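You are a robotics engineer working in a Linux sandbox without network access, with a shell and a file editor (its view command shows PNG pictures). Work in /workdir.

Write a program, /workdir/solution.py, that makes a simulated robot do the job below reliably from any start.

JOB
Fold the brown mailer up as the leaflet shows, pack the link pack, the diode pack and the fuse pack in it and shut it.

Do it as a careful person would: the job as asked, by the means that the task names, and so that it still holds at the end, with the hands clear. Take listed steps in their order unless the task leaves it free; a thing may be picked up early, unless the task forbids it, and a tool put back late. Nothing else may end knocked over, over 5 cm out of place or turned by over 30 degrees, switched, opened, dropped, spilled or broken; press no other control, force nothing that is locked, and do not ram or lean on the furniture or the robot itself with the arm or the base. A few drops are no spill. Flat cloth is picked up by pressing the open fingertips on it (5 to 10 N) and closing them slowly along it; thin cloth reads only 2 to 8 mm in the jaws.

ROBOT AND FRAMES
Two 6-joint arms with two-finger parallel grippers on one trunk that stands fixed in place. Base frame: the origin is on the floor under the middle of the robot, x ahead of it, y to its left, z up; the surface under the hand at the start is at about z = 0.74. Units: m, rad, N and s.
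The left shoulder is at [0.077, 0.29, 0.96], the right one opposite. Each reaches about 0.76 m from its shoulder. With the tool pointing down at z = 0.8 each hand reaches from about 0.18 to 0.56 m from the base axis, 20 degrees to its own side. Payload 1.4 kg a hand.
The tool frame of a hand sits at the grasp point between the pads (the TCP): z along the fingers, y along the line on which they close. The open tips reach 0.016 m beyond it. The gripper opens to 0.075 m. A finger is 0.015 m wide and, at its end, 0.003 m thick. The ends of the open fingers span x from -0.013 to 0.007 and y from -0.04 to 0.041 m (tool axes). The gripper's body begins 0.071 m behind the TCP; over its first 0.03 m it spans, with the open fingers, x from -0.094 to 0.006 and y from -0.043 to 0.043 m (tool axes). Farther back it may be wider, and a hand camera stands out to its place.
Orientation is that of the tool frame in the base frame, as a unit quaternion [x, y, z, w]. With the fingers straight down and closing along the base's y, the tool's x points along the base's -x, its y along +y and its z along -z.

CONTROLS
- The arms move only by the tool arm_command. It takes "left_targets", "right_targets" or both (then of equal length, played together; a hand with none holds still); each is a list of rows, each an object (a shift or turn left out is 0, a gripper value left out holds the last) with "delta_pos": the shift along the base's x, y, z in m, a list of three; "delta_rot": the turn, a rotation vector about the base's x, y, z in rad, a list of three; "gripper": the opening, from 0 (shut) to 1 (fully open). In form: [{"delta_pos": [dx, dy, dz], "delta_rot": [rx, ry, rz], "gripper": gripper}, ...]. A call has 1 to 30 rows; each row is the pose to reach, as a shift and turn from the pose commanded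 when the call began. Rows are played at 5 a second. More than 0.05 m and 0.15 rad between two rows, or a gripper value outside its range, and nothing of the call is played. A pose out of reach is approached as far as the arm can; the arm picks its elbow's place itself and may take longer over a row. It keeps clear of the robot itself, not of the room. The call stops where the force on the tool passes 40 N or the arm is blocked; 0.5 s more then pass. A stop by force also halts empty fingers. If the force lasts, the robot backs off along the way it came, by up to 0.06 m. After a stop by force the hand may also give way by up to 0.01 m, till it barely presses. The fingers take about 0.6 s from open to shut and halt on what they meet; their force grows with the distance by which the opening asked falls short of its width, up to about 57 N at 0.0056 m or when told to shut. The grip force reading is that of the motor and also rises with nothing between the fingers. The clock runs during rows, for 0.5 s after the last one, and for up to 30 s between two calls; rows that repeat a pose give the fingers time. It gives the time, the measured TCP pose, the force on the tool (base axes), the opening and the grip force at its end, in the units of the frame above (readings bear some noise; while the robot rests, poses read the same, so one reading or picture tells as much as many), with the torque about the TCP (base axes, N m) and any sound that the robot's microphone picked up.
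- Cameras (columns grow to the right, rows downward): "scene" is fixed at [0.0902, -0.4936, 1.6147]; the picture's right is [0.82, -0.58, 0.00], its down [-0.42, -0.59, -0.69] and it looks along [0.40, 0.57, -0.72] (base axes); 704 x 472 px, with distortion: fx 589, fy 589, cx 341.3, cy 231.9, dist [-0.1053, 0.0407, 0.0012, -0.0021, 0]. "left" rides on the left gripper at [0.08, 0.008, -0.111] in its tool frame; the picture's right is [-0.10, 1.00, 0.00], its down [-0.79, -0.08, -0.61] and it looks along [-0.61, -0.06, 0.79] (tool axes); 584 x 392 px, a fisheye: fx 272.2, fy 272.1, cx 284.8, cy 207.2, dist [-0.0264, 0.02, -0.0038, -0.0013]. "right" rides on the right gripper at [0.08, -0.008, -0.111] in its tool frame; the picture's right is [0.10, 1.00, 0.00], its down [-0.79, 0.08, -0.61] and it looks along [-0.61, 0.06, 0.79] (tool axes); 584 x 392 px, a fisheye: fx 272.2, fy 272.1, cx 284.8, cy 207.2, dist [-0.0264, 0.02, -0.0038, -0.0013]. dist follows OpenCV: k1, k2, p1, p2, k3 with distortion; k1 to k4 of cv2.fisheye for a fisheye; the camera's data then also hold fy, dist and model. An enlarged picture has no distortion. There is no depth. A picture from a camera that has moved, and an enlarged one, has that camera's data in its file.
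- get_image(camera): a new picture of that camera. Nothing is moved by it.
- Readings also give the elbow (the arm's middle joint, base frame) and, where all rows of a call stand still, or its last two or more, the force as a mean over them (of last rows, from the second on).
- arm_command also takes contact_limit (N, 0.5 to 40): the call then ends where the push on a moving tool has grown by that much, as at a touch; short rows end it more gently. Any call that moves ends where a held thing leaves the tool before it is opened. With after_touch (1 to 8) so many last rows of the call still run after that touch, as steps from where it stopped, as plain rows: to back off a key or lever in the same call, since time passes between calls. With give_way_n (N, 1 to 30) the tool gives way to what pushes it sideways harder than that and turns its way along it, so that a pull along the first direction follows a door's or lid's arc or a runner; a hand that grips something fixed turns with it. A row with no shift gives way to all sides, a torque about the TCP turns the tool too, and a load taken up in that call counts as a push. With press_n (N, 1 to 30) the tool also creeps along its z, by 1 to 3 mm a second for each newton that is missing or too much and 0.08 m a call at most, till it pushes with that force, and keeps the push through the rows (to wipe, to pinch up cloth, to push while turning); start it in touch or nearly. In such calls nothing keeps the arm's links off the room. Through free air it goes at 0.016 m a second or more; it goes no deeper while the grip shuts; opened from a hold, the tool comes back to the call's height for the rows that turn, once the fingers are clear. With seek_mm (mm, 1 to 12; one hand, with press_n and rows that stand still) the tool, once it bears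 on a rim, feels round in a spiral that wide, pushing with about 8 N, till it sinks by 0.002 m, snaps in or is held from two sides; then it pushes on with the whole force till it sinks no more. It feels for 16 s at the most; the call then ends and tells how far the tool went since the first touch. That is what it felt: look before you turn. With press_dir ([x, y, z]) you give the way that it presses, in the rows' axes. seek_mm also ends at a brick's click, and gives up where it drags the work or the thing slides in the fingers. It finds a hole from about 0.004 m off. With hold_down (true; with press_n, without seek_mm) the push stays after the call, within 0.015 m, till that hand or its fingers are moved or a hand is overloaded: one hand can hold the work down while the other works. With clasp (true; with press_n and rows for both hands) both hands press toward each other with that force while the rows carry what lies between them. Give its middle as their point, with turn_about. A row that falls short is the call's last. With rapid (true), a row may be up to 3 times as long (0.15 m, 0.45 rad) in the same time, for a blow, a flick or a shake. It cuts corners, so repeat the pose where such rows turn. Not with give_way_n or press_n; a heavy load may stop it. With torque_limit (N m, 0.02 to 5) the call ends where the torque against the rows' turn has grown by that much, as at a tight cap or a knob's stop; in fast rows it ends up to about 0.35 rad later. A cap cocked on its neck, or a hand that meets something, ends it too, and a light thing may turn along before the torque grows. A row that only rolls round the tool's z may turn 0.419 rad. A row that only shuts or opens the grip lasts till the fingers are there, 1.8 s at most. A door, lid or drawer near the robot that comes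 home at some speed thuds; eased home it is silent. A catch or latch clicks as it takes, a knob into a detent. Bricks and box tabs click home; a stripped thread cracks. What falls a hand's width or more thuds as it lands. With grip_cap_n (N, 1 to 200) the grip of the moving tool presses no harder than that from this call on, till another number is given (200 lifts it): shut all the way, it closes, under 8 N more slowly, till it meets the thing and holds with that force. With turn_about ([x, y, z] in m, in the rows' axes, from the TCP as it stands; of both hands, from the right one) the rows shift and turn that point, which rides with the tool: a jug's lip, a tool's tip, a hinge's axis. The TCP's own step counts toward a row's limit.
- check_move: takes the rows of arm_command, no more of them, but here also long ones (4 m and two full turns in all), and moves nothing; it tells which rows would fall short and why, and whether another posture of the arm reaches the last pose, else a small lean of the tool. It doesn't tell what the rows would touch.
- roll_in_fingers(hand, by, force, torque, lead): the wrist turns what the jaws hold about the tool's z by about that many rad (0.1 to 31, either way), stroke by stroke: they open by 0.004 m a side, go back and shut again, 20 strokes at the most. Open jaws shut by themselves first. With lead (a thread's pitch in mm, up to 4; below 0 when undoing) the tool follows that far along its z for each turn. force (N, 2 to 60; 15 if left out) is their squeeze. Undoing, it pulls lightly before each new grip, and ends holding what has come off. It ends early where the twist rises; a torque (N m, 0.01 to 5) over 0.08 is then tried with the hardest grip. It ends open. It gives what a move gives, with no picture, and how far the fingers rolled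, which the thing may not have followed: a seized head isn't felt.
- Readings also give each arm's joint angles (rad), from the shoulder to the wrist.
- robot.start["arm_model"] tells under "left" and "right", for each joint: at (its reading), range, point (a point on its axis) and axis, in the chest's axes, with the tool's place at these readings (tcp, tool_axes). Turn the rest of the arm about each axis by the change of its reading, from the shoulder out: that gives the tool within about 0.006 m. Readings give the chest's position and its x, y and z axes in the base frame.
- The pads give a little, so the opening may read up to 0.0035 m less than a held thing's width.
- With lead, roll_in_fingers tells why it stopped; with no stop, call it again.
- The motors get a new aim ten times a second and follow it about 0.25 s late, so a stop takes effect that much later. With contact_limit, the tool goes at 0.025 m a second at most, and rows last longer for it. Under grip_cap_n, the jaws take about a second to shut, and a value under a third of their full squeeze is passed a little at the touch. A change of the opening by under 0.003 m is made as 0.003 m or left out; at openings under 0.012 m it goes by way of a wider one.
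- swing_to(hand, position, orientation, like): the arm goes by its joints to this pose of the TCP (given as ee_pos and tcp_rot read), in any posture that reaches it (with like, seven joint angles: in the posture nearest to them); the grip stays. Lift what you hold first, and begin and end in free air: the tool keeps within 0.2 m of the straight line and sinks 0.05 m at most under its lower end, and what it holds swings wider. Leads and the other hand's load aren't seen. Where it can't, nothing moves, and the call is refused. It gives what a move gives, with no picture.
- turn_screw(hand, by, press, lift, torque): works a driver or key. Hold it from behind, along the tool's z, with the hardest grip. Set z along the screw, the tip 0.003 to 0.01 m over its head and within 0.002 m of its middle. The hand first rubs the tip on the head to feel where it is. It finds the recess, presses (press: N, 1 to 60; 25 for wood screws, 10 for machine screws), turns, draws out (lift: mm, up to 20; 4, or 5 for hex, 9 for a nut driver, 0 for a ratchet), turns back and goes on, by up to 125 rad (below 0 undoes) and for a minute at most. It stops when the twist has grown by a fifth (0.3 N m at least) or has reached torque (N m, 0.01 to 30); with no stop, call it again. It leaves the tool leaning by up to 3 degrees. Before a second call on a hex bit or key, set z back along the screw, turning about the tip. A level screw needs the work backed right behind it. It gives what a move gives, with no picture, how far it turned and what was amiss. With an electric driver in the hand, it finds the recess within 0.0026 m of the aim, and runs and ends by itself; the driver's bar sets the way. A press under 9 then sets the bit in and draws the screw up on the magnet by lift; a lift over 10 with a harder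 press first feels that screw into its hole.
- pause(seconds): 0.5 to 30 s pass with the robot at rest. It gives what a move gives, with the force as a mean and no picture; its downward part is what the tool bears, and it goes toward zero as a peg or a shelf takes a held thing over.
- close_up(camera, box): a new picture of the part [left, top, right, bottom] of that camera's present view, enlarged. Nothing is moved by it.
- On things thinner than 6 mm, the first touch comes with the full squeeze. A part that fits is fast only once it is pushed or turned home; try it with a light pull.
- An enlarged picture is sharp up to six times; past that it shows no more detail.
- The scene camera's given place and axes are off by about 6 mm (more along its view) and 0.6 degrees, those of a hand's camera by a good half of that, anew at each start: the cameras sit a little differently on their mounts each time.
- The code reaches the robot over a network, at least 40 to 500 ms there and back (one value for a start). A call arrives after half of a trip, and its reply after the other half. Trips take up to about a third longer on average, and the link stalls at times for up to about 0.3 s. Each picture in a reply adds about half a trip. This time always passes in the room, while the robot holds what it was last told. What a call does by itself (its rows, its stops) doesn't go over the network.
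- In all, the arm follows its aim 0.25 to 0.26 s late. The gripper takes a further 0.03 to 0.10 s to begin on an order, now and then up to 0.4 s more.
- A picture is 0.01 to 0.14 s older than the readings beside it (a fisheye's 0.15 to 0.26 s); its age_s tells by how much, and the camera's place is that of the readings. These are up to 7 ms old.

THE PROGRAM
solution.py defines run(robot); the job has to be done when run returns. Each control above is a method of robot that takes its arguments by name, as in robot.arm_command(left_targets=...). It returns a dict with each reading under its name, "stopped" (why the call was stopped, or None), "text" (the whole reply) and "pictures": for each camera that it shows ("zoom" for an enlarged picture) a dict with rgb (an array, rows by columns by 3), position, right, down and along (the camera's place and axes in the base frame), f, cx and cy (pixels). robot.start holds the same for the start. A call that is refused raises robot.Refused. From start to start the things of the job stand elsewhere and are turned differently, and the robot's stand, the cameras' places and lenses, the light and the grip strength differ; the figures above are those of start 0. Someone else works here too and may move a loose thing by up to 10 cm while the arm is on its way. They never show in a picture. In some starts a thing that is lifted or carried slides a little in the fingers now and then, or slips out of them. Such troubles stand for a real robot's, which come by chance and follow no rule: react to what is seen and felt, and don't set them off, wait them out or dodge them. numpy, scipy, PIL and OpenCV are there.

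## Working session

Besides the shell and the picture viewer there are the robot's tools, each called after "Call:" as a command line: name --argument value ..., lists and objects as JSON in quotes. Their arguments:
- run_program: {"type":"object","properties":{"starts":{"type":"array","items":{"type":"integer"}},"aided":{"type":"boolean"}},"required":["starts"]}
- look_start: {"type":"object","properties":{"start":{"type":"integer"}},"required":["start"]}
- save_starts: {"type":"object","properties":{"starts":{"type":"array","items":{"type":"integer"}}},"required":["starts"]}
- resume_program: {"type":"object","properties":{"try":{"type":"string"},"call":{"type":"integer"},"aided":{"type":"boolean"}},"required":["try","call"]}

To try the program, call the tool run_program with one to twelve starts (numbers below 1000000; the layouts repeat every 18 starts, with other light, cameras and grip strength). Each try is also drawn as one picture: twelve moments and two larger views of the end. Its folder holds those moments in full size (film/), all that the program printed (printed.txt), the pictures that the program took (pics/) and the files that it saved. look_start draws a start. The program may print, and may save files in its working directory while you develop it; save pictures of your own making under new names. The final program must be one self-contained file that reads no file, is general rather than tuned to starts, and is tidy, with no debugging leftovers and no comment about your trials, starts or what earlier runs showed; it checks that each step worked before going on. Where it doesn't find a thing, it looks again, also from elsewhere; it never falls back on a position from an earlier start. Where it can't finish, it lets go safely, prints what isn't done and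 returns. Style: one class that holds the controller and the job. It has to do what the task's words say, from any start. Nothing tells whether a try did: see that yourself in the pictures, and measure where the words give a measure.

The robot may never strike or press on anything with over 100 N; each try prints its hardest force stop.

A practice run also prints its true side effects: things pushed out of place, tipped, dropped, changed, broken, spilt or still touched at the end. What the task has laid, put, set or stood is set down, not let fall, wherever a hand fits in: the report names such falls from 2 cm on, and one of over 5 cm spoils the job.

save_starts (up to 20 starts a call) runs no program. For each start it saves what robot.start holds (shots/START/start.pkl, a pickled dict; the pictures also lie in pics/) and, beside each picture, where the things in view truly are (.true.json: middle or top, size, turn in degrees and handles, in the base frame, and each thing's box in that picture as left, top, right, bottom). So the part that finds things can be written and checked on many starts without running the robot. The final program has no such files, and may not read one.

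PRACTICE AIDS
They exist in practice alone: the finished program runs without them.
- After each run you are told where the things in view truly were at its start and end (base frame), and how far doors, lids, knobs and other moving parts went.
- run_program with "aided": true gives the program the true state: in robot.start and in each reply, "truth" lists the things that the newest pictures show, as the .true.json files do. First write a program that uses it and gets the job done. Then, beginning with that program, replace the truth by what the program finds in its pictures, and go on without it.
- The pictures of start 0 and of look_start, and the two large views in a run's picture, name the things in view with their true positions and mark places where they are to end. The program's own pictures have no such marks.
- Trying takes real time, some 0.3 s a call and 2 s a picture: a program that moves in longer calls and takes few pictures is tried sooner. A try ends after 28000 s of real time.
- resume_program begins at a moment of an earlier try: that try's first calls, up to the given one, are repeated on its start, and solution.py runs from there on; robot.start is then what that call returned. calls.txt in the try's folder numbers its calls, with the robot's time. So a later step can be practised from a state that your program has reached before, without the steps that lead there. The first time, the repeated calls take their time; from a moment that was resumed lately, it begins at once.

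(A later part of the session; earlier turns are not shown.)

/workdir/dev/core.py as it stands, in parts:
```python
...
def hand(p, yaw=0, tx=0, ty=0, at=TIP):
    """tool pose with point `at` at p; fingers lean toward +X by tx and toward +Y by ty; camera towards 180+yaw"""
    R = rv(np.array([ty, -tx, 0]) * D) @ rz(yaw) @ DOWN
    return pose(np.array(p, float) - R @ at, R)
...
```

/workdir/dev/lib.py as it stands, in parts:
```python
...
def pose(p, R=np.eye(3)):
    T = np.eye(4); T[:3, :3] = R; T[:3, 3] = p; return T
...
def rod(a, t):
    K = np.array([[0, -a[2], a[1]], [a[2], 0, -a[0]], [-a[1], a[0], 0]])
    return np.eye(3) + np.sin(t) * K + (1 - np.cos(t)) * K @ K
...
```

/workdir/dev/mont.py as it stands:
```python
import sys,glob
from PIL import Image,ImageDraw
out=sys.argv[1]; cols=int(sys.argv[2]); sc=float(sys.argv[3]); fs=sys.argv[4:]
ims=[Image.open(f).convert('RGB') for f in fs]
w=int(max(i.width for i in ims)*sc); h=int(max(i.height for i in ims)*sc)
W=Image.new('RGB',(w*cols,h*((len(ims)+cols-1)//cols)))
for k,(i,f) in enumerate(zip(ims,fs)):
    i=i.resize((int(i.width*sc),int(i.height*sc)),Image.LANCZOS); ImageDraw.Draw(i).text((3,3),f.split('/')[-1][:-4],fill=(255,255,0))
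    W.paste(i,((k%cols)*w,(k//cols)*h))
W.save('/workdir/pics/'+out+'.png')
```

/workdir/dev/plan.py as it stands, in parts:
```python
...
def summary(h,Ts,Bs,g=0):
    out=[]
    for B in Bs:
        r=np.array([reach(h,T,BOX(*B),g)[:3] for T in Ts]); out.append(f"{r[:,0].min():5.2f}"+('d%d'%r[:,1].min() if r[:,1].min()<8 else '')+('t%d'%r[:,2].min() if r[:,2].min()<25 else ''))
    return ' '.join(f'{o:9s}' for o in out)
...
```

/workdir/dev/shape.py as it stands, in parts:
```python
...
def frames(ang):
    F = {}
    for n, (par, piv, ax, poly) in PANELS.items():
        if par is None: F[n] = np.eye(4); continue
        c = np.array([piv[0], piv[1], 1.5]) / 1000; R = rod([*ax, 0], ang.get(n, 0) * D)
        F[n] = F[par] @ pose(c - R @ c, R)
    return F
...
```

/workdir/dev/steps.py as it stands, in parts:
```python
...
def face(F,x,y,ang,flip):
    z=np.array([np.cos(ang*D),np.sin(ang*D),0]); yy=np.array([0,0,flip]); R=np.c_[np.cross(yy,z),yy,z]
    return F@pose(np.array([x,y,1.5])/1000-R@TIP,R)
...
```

Call:
resume_program --try "034_start0" --call 82 --aided true

```text
start 0: the program ran to its end; ended at 257 s after 20 calls; force stops 0; side effects: mailer is still touched; mailer right inner is still touched; picture: runs/036_start0/film.png
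truly, at the start (base frame, m): brown mailer middle [0.42, 0.045, 0.741], turned -96.0 degrees; link pack middle [0.505, -0.244, 0.748], turned 4.0 degrees; brown mailer inside top [0.424, 0.045, 0.743], turned -96.0 degrees; diode pack middle [0.607, -0.185, 0.748], turned 57.0 degrees; fuse pack middle [0.552, 0.317, 0.748], turned -154.0 degrees; brown mailer left front ear middle [0.346, 0.178, 0.741], turned to -0.0 degrees (shut 90.0, open 0.0); brown mailer front wall middle [0.332, 0.054, 0.741], turned to 0.0 degrees (shut 90.0, open 0.0); brown mailer left outer wall middle [0.434, 0.181, 0.741], turned to -0.0 degrees (shut 90.0, open 0.0); brown mailer left wall top middle [0.438, 0.216, 0.741], turned to 0.0 degrees (shut 90.0, open 0.0); brown mailer left inner wall middle [0.441, 0.251, 0.741], turned to 0.0 degrees (shut 90.0, open 0.0); brown mailer right front ear middle [0.321, -0.07, 0.741], turned to -0.0 degrees (shut 90.0, open 0.0); two-stud strip middle [0.36, -0.405, 0.745], turned -5.0 degrees; brown mailer left back ear middle [0.52, 0.161, 0.741], turned to 0.0 degrees (shut 90.0, open 0.0); brown mailer back wall middle [0.509, 0.036, 0.741], turned to -0.0 degrees (shut 90.0, open 0.0); brown mailer right outer wall middle [0.407, -0.09, 0.741], turned to -0.0 degrees (shut 90.0, open 0.0); three-stud strip middle [0.4, -0.35, 0.745], turned 1.0 degrees
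truly, at the end (base frame, m): brown mailer middle [0.359, 0.025, 0.741], turned -93.0 degrees; link pack middle [0.505, -0.244, 0.748], turned 4.0 degrees; brown mailer inside top [0.363, 0.025, 0.743], turned -93.0 degrees; diode pack middle [0.607, -0.185, 0.748], turned 57.0 degrees; fuse pack middle [0.552, 0.317, 0.748], turned -154.0 degrees; brown mailer right inner wall middle [0.354, -0.062, 0.826], turned to 47.1 degrees (shut 90.0, open 0.0); brown mailer right wall top middle [0.353, -0.091, 0.808], turned to 27.7 degrees (shut 90.0, open 0.0); brown mailer left outer wall middle [0.367, 0.161, 0.742], turned to 0.7 degrees (shut 90.0, open 0.0); brown mailer left front ear middle [0.294, 0.153, 0.769], turned to -14.3 degrees (shut 90.0, open 0.0); brown mailer right front ear middle [0.311, -0.069, 0.779], turned to 96.7 degrees (shut 90.0, open 0.0); brown mailer right outer wall middle [0.353, -0.085, 0.773], turned to 77.6 degrees (shut 90.0, open 0.0); brown mailer right back ear middle [0.403, -0.074, 0.781], turned to 97.6 degrees (shut 90.0, open 0.0); brown mailer front wall middle [0.293, 0.029, 0.772], turned to 71.4 degrees (shut 90.0, open 0.0); brown mailer left wall top middle [0.369, 0.196, 0.742], turned to -0.7 degrees (shut 90.0, open 0.0); brown mailer left back ear middle [0.438, 0.146, 0.769], turned to -1.0 degrees (shut 90.0, open 0.0); brown mailer right lid wing middle [0.446, -0.089, 0.856], turned to 44.7 degrees (shut 90.0, open 0.0)
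truly, parts that move: brown mailer left front ear turns from 90 (shut) to 0 (open) degrees: -0 at the start, -14.3 to -0 on the way, -14.3 at the end; brown mailer front wall turns from 90 (shut) to 0 (open) degrees: 0 at the start, 0 to 76.4 on the way, 71.4 at the end; brown mailer left outer wall turns from 90 (shut) to 0 (open) degrees: -0 at the start, -0 to 0.8 on the way, 0.7 at the end; brown mailer left wall top turns from 90 (shut) to 0 (open) degrees: 0 at the start, -0.8 to 0 on the way, -0.7 at the end; brown mailer left inner wall turns from 90 (shut) to 0 (open) degrees: 0 at the start, 0 to 0.8 on the way, 0.8 at the end; brown mailer right front ear turns from 90 (shut) to 0 (open) degrees: -0 at the start, -0 to 142 on the way, 96.7 at the end; brown mailer left back ear turns from 90 (shut) to 0 (open) degrees: 0 at the start, -1.1 to 0 on the way, -1 at the end; brown mailer back wall turns from 90 (shut) to 0 (open) degrees: -0 at the start, -0 to 64.2 on the way, 62.8 at the end
[0.8, -0.4, 6.2]
#85 over r tip=[-16.2 -211.8 11.9] e=[-6.2 -2.4 -1.8] F=[0.4 0. -0.8] w=74.9,0.1 box=[1 0],0,t0 lfe=-14 fw=76 lwt=-1 rfe=97 lbe=-1 bw=64
#86 press r tip=[-15.3 -210.8 5. ] e=[-5.3 -1.4 -0.7] F=[0.6 -0. -12.6] w=74.9,0.1 box=[1 0],0,t0 lfe=-14 fw=76 lwt=-1 rfe=97 lbe=-1 bw=64
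[-0.0152 -0.1724  0.003 ] 0.07413493413716835
#87 set r tip=[-15.7 -211.4 2. ] e=[-0.5 -1. 0.6] F=[0.3 0.1 -10.4] w=74.6,0.1 box=[1 0],0,t0 lfe=-14 fw=76 lwt=-1 rfe=97 lbe=-1 bw=64
#88 shut r tip=[-16.1 -209.9 0.8] e=[-0.9 -4. -0.8] F=[0.2 1.1 -17.5] w=66.2,7.7 box=[1 0],0,t0 lfe=-14 fw=76 lwt=-1 rfe=97 lbe=-1 bw=64 riw=1
#89 roll r tip=[-16.7 -196.7 22. ] e=[-1.5 1. -3.8] F=[1.3 2.8 -14.7] w=58.2,13.9 box=[1 0],0,t0 lfe=-14 fw=76 lwt=-1 rfe=97 lbe=-1 bw=64 riw=43 rbe=116
#91 rest r tip=[-16.7 -185.1 78.6] e=[2.6 2.7 0.3] F=[-0.4 -0.2 0.4] w=74.9,0.0 box=[1 0],0,t0 lfe=-14 fw=76 lwt=-1 rfe=97 lbe=-1 bw=64 rwt=-1 riw=14 rbe=98
#93 under r tip=[-6.6 -250.3 5.3] e=[-0.6 -0.3 -1.7] F=[0. 0. 0.2] w=0.0,0.1 box=[1 0],0,t0 lfe=-14 fw=76 lwt=-1 liw=1 lbe=-1 bw=63 rwt=-1 riw=14
#94 108 r tip=[-5.2 -149.6 95.6] e=[0.8 8.2 7.9] F=[0.3 0.5 -1.7] w=40.0,0.0 box=[1 0],0,t0 lfe=-14 fw=76 lwt=-1 rfe=97 lbe=-1 row=62 rwt=8 riw=32 rbe=98 rlw=44
#95 155 r tip=[-10. -121.2 72.2] e=[-4. 1.5 -1.7] F=[1.5 3. -6.2] w=74.9,0.1 box=[1 0],0,t0 lfe=-14 fw=76 lwt=-1 rfe=108 lbe=-1 row=94 rwt=10 riw=33 rbe=99 rlw=44
#97 185 r tip=[-8.4 -78.7 56.1] e=[-2.4 1.3 -1.2] F=[0.9 1.4 -3.2] w=53.8,0.2 box=[1 0],0,t0 lfe=-14 fw=73 lwt=-1 rfe=139 lbe=-1 row=100 rwt=49 riw=40 rbe=117 rlw=45
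#98 230 r tip=[-6. -74. 51.] e=[-0. 12.1 19.8] F=[4. 5.4 -15.3] w=44.8,7.5 box=[2 3],1,t0 lfe=-14 fw=72 low=1 lwt=-1 rfe=142 lbe=-1 row=101 rwt=36 riw=65 rbe=115 rlw=45
#99 255 r tip=[-4. -71.8 53.7] e=[2. 22.3 30.1] F=[4.6 2.5 -14.2] w=43.5,6.0 box=[2 3],1,t0 lfe=-14 fw=72 low=1 lwt=-1 rfe=141 lbe=-1 row=101 rwt=36 riw=67 rbe=115 rlw=45
#100 squeeze r tip=[-5.6 -71.9 54. ] e=[0.4 27.9 32.4] F=[4.4 0.2 -12.5] w=41.9,25.5 box=[2 3],1,t0 lfe=-14 fw=72 low=1 lwt=-1 rfe=140 lbe=-1 row=101 rwt=31 riw=72 rbe=114 rlw=45
{}
#101 free r tip=[-6.6 -94.3 97. ] e=[-0.6 5.5 5.4] F=[-0.6 -0.5 1.8] w=36.8,0.1 box=[2 3],1,t0 lfe=-14 fw=71 low=1 lwt=-1 rfe=97 lbe=-1 row=78 rwt=28 riw=47 rbe=98 rlw=45
[-0.1, 0.3, 7.3]
```

```bash
cd /workdir; grep -i -n "sound\|click\|hear" runs/036*/text.txt | head; rm pics/out.png; python3 dev/mont.py out 3 0.8 runs/036_start0/roll.png runs/036_start0/v170.png runs/036_start0/side.png
```

```text
(no output)
```

View /workdir/pics/out.png

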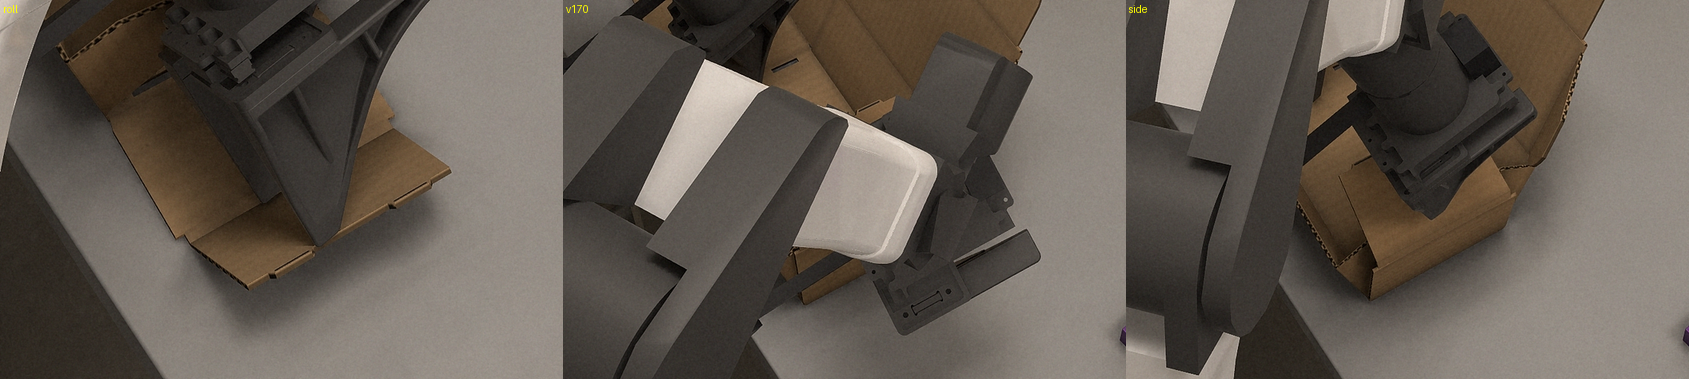

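```bash
cd /workdir
cat > /tmp/s1.py <<'E'
exec(open('/workdir/dev/plan.py').read())
Bs=[(.33,.03),(.35,.03),(.35,.06),(.35,.09),(.38,.06),(.38,.09),(.36,.05,10),(.36,.05,20)]
print(Bs); h='left'; k=1
def G(a,tx,w=.06,X=.18):
    P=np.array([X,k*.088,.003]); R=rod(np.cross([0,k,0],Z),a*D); return pose(P-R@P,R)@hand(P,0,tx,0,np.array([.001,-k*(w/2),.016]))
for tx in(15,25,32):
    for a in(0,30,45): print('pinch',tx,a,summary(h,[G(a,tx)],Bs,.8))
def W(a,b,g,ang=106,X=175,Y=112): return face(frames({'bw':a,'lid':b,h[0]+'lw':g})[h[0]+'lw'],X,k*Y,-k*ang,-k)
for ang in(70,80,90,106):
    print('ang',ang)
    for a,b,g in[(0,0,35),(0,0,45),(30,0,35),(60,0,25),(90,0,15),(110,0,0),(122,-5,-8),(88,0,10),(90,-55,10),(90,-55,-15)]: print('  ',a,b,g,summary(h,[W(a,b,g,ang)],Bs,0))
E
python3 /tmp/s1.py
```

```text
[(0.33, 0.03), (0.35, 0.03), (0.35, 0.06), (0.35, 0.09), (0.38, 0.06), (0.38, 0.09), (0.36, 0.05, 10), (0.36, 0.05, 20)]
pinch 15 0  0.58      0.45      0.51      0.56      0.31      0.36      0.62      0.81    
pinch 15 30  0.17      0.05      0.17      0.27     -0.03      0.08      0.15      0.26    
pinch 15 45 -0.12     -0.24     -0.09      0.05     -0.29     -0.15     -0.16     -0.21    
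pinch 25 0  0.84      0.73      0.79      0.83      0.61      0.65      0.87      1.01    
pinch 25 30  0.47      0.36      0.48      0.58      0.30      0.40      0.44      0.51    
pinch 25 45  0.21      0.10      0.25      0.39      0.08      0.22      0.15      0.17    
pinch 32 0  1.01      0.90      0.96      1.01      0.80      0.84      1.01      0.87    
pinch 32 30  0.67      0.57      0.68      0.78      0.52      0.62      0.64      0.68    
pinch 32 45  0.44      0.34      0.49      0.62      0.33      0.46      0.37      0.36    
ang 70
   0 0 35  0.67      0.67      0.63      0.60      0.63      0.61      0.71      0.67    
   0 0 45  0.85      0.84      0.81      0.78      0.67      0.64      0.88      0.71    
   30 0 35  0.56      0.64      0.61      0.54      0.61      0.55      0.48      0.26    
   60 0 25 -0.52t-15 -0.44t-15 -0.47t-11 -0.52t-7  -0.35t-11 -0.39t-9  -0.56t-19 -0.75t-27
   90 0 15 -1.52t-36 -1.43t-41 -1.60t-13 -1.45t-66 -1.45t-23 -1.60t-8  -1.45t-55 -1.49d-23t-72
   110 0 0 -1.02t-66 -1.10t-74 -1.00t-73 -0.93t-71 -1.13t-83 -1.07t-81 -1.10t-66 -1.97t-44
   122 -5 -8 -0.77t-55 -0.85t-62 -0.79t-58 -0.77t-57 -0.92t-67 -0.90t-66 -0.80t-53 -0.91t-50
   88 0 10 -1.58t-11 -1.49t-16 -1.66t-7  -1.40t-72 -1.51t-7  -1.56t-82 -1.48t-34 -1.48t-57
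   90 -55 10 -0.43     -0.35     -0.41     -0.53     -0.29     -0.38     -0.46     -0.63    
   90 -55 -15 -1.28t-65 -1.19t-65 -1.28t-66 -1.85t-160 -1.12t-66 -2.04t-169 -1.25t-61 -1.29t-53
ang 80
   0 0 35  0.60      0.58      0.54      0.48      0.33      0.28      0.63      0.68    
   0 0 45  0.70      0.57      0.55      0.52      0.35      0.31      0.81      0.85    
   30 0 35  0.61      0.61      0.56      0.51      0.56      0.51      0.64      0.41    
   60 0 25  0.05t19   0.11t19   0.16t19   0.23t19   0.25t19   0.25t19  -0.04t17  -0.27t6  
   90 0 15 -1.21t-25 -1.11t-30 -1.40t0   -1.46t-35 -1.22t-12 -1.55t24  -1.09t-39 -1.17d-33t-47
   110 0 0 -0.86t-31 -0.95t-39 -0.80t-32 -0.72t-29 -0.93t-42 -0.85t-38 -1.08t-35 -1.65d-11t-48
   122 -5 -8 -0.52t-10 -0.60t-16 -0.55t-13 -0.54t-13 -0.67t-21 -0.66t-20 -0.55t-11 -1.03d-10t-20
   88 0 10 -1.36t2   -1.26t-4  -1.63     -1.26t-44 -1.45     -1.45t-54 -1.16t-23 -1.13d-4t-37
   90 -55 10  0.14      0.14      0.07      0.01      0.08      0.02      0.09     -0.18    
   90 -55 -15 -1.79t-142 -1.90t-147 -1.81t-148 -1.77t-146 -2.14t-150 -2.00t-140 -1.37t-48 -1.35t-42
ang 90
   0 0 35  0.35      0.21      0.16      0.10     -0.06     -0.13      0.51      0.60    
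   0 0 45  0.37      0.23      0.20      0.17     -0.02     -0.06      0.50      0.78    
   30 0 35  0.59      0.59      0.56      0.53      0.56      0.53      0.63      0.59    
   60 0 25  0.39      0.39      0.32      0.26      0.32      0.27      0.39      0.17    
   90 0 15 -0.25t0   -0.18t4   -0.17t5   -0.15t8   -0.07t13  -0.05t15  -0.33t-6  -0.58d3t-20
   110 0 0 -0.73     -0.73     -0.73     -0.73     -0.73t22  -0.73t20  -0.39t-19 -0.66d-5t-40
   122 -5 -8 -0.91     -0.92     -0.82     -0.76     -0.83     -0.77     -0.99t20  -0.05t17 
   88 0 10 -0.09t12  -0.02t18  -0.02t19  -0.97t6   -0.01t20  -0.94t-4  -0.19t4   -0.43t-10
   90 -55 10  0.12      0.12      0.11      0.14      0.11      0.13      0.15      0.25    
   90 -55 -15 -1.61t-177 -1.84t-189 -1.71t-181 -1.62t-175 -1.74t-174 -1.65t-167 -1.60t-122 -1.66t-105
ang 106
   0 0 35 -0.27     -0.44     -0.47     -0.51     -0.74     -0.78     -0.10      0.33    
   0 0 45 -0.21     -0.38     -0.40     -0.42     -0.66     -0.68     -0.07      0.34    
   30 0 35  0.60      0.47      0.44      0.39      0.22      0.18      0.65      0.68    
   60 0 25  0.49      0.49      0.46      0.44      0.46      0.44      0.54      0.42    
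   90 0 15  0.32      0.35      0.29      0.25      0.29      0.26      0.22     -0.01    
   110 0 0  0.24      0.24      0.02     -0.35      0.06     -0.28      0.17     -0.10    
   122 -5 -8 -0.02     -0.02     -0.37     -0.64     -0.33     -0.59      0.23     -0.08    
   88 0 10  0.29      0.29      0.26      0.25      0.26      0.25      0.35      0.10    
   90 -55 10  0.29      0.21      0.01     -0.16     -0.16     -0.37t22   0.27      0.27    
   90 -55 -15 -1.27t-116 -1.28t-112 -1.27t-111 -1.26t-109 -1.28t-106 -1.27t-105 -1.28t-120 -0.91t-97
```

```bash
cd /workdir; ls; ls dev runs; wc -l dev/*.py
```

```text
__pycache__
dev
geo.py
pics
runs
shots
solution.py
start0
dev:
an1.py
an2.py
b.sh
cal0.py
cal_0.py
cal_4.py
core.py
dry.py
e1.py
e10.py
e11.py
e12.py
e13.py
e14.py
e15.py
e16.py
e17.py
e18.py
e19.py
e2.py
e20.py
e21.py
e22.py
e23.py
e3.py
e4.py
e5.py
e6.py
e7.py
e8.py
e9.py
flat.py
lay.py
lib.py
mont.py
plan.py
r.py
rect.py
shape.py
st.py
steps.py

runs:
002_start0
003_start10
004_start10
005_start0
005_start4
006_start0
007_start0
008_start0
009_start0
010_start0
011_start0
012_start0
013_start0
014_start0
015_start0
016_start4
017_start4
018_start0
019_start4
020_start4
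021_start4
022_start0
023_start0
024_start0
025_start0
026_start0
027_start0
028_start0
029_start0
030_start0
031_start0
032_start0
033_start0
034_start0
035_start0
036_start0
   24 dev/an1.py
   34 dev/an2.py
   17 dev/cal0.py
    5 dev/cal_0.py
    5 dev/cal_4.py
   91 dev/core.py
  139 dev/dry.py
   22 dev/e1.py
   17 dev/e10.py
   28 dev/e11.py
   23 dev/e12.py
   14 dev/e13.py
   18 dev/e14.py
    8 dev/e15.py
    5 dev/e16.py
    9 dev/e17.py
   45 dev/e18.py
   41 dev/e19.py
   20 dev/e2.py
   52 dev/e20.py
   18 dev/e21.py
    8 dev/e22.py
    4 dev/e23.py
   28 dev/e3.py
   13 dev/e4.py
   21 dev/e5.py
   14 dev/e6.py
   28 dev/e7.py
   25 dev/e8.py
   22 dev/e9.py
   54 dev/flat.py
   22 dev/lay.py
  132 dev/lib.py
   10 dev/mont.py
   47 dev/plan.py
   10 dev/r.py
   27 dev/rect.py
   26 dev/shape.py
    8 dev/st.py
  121 dev/steps.py
 1255 total
```

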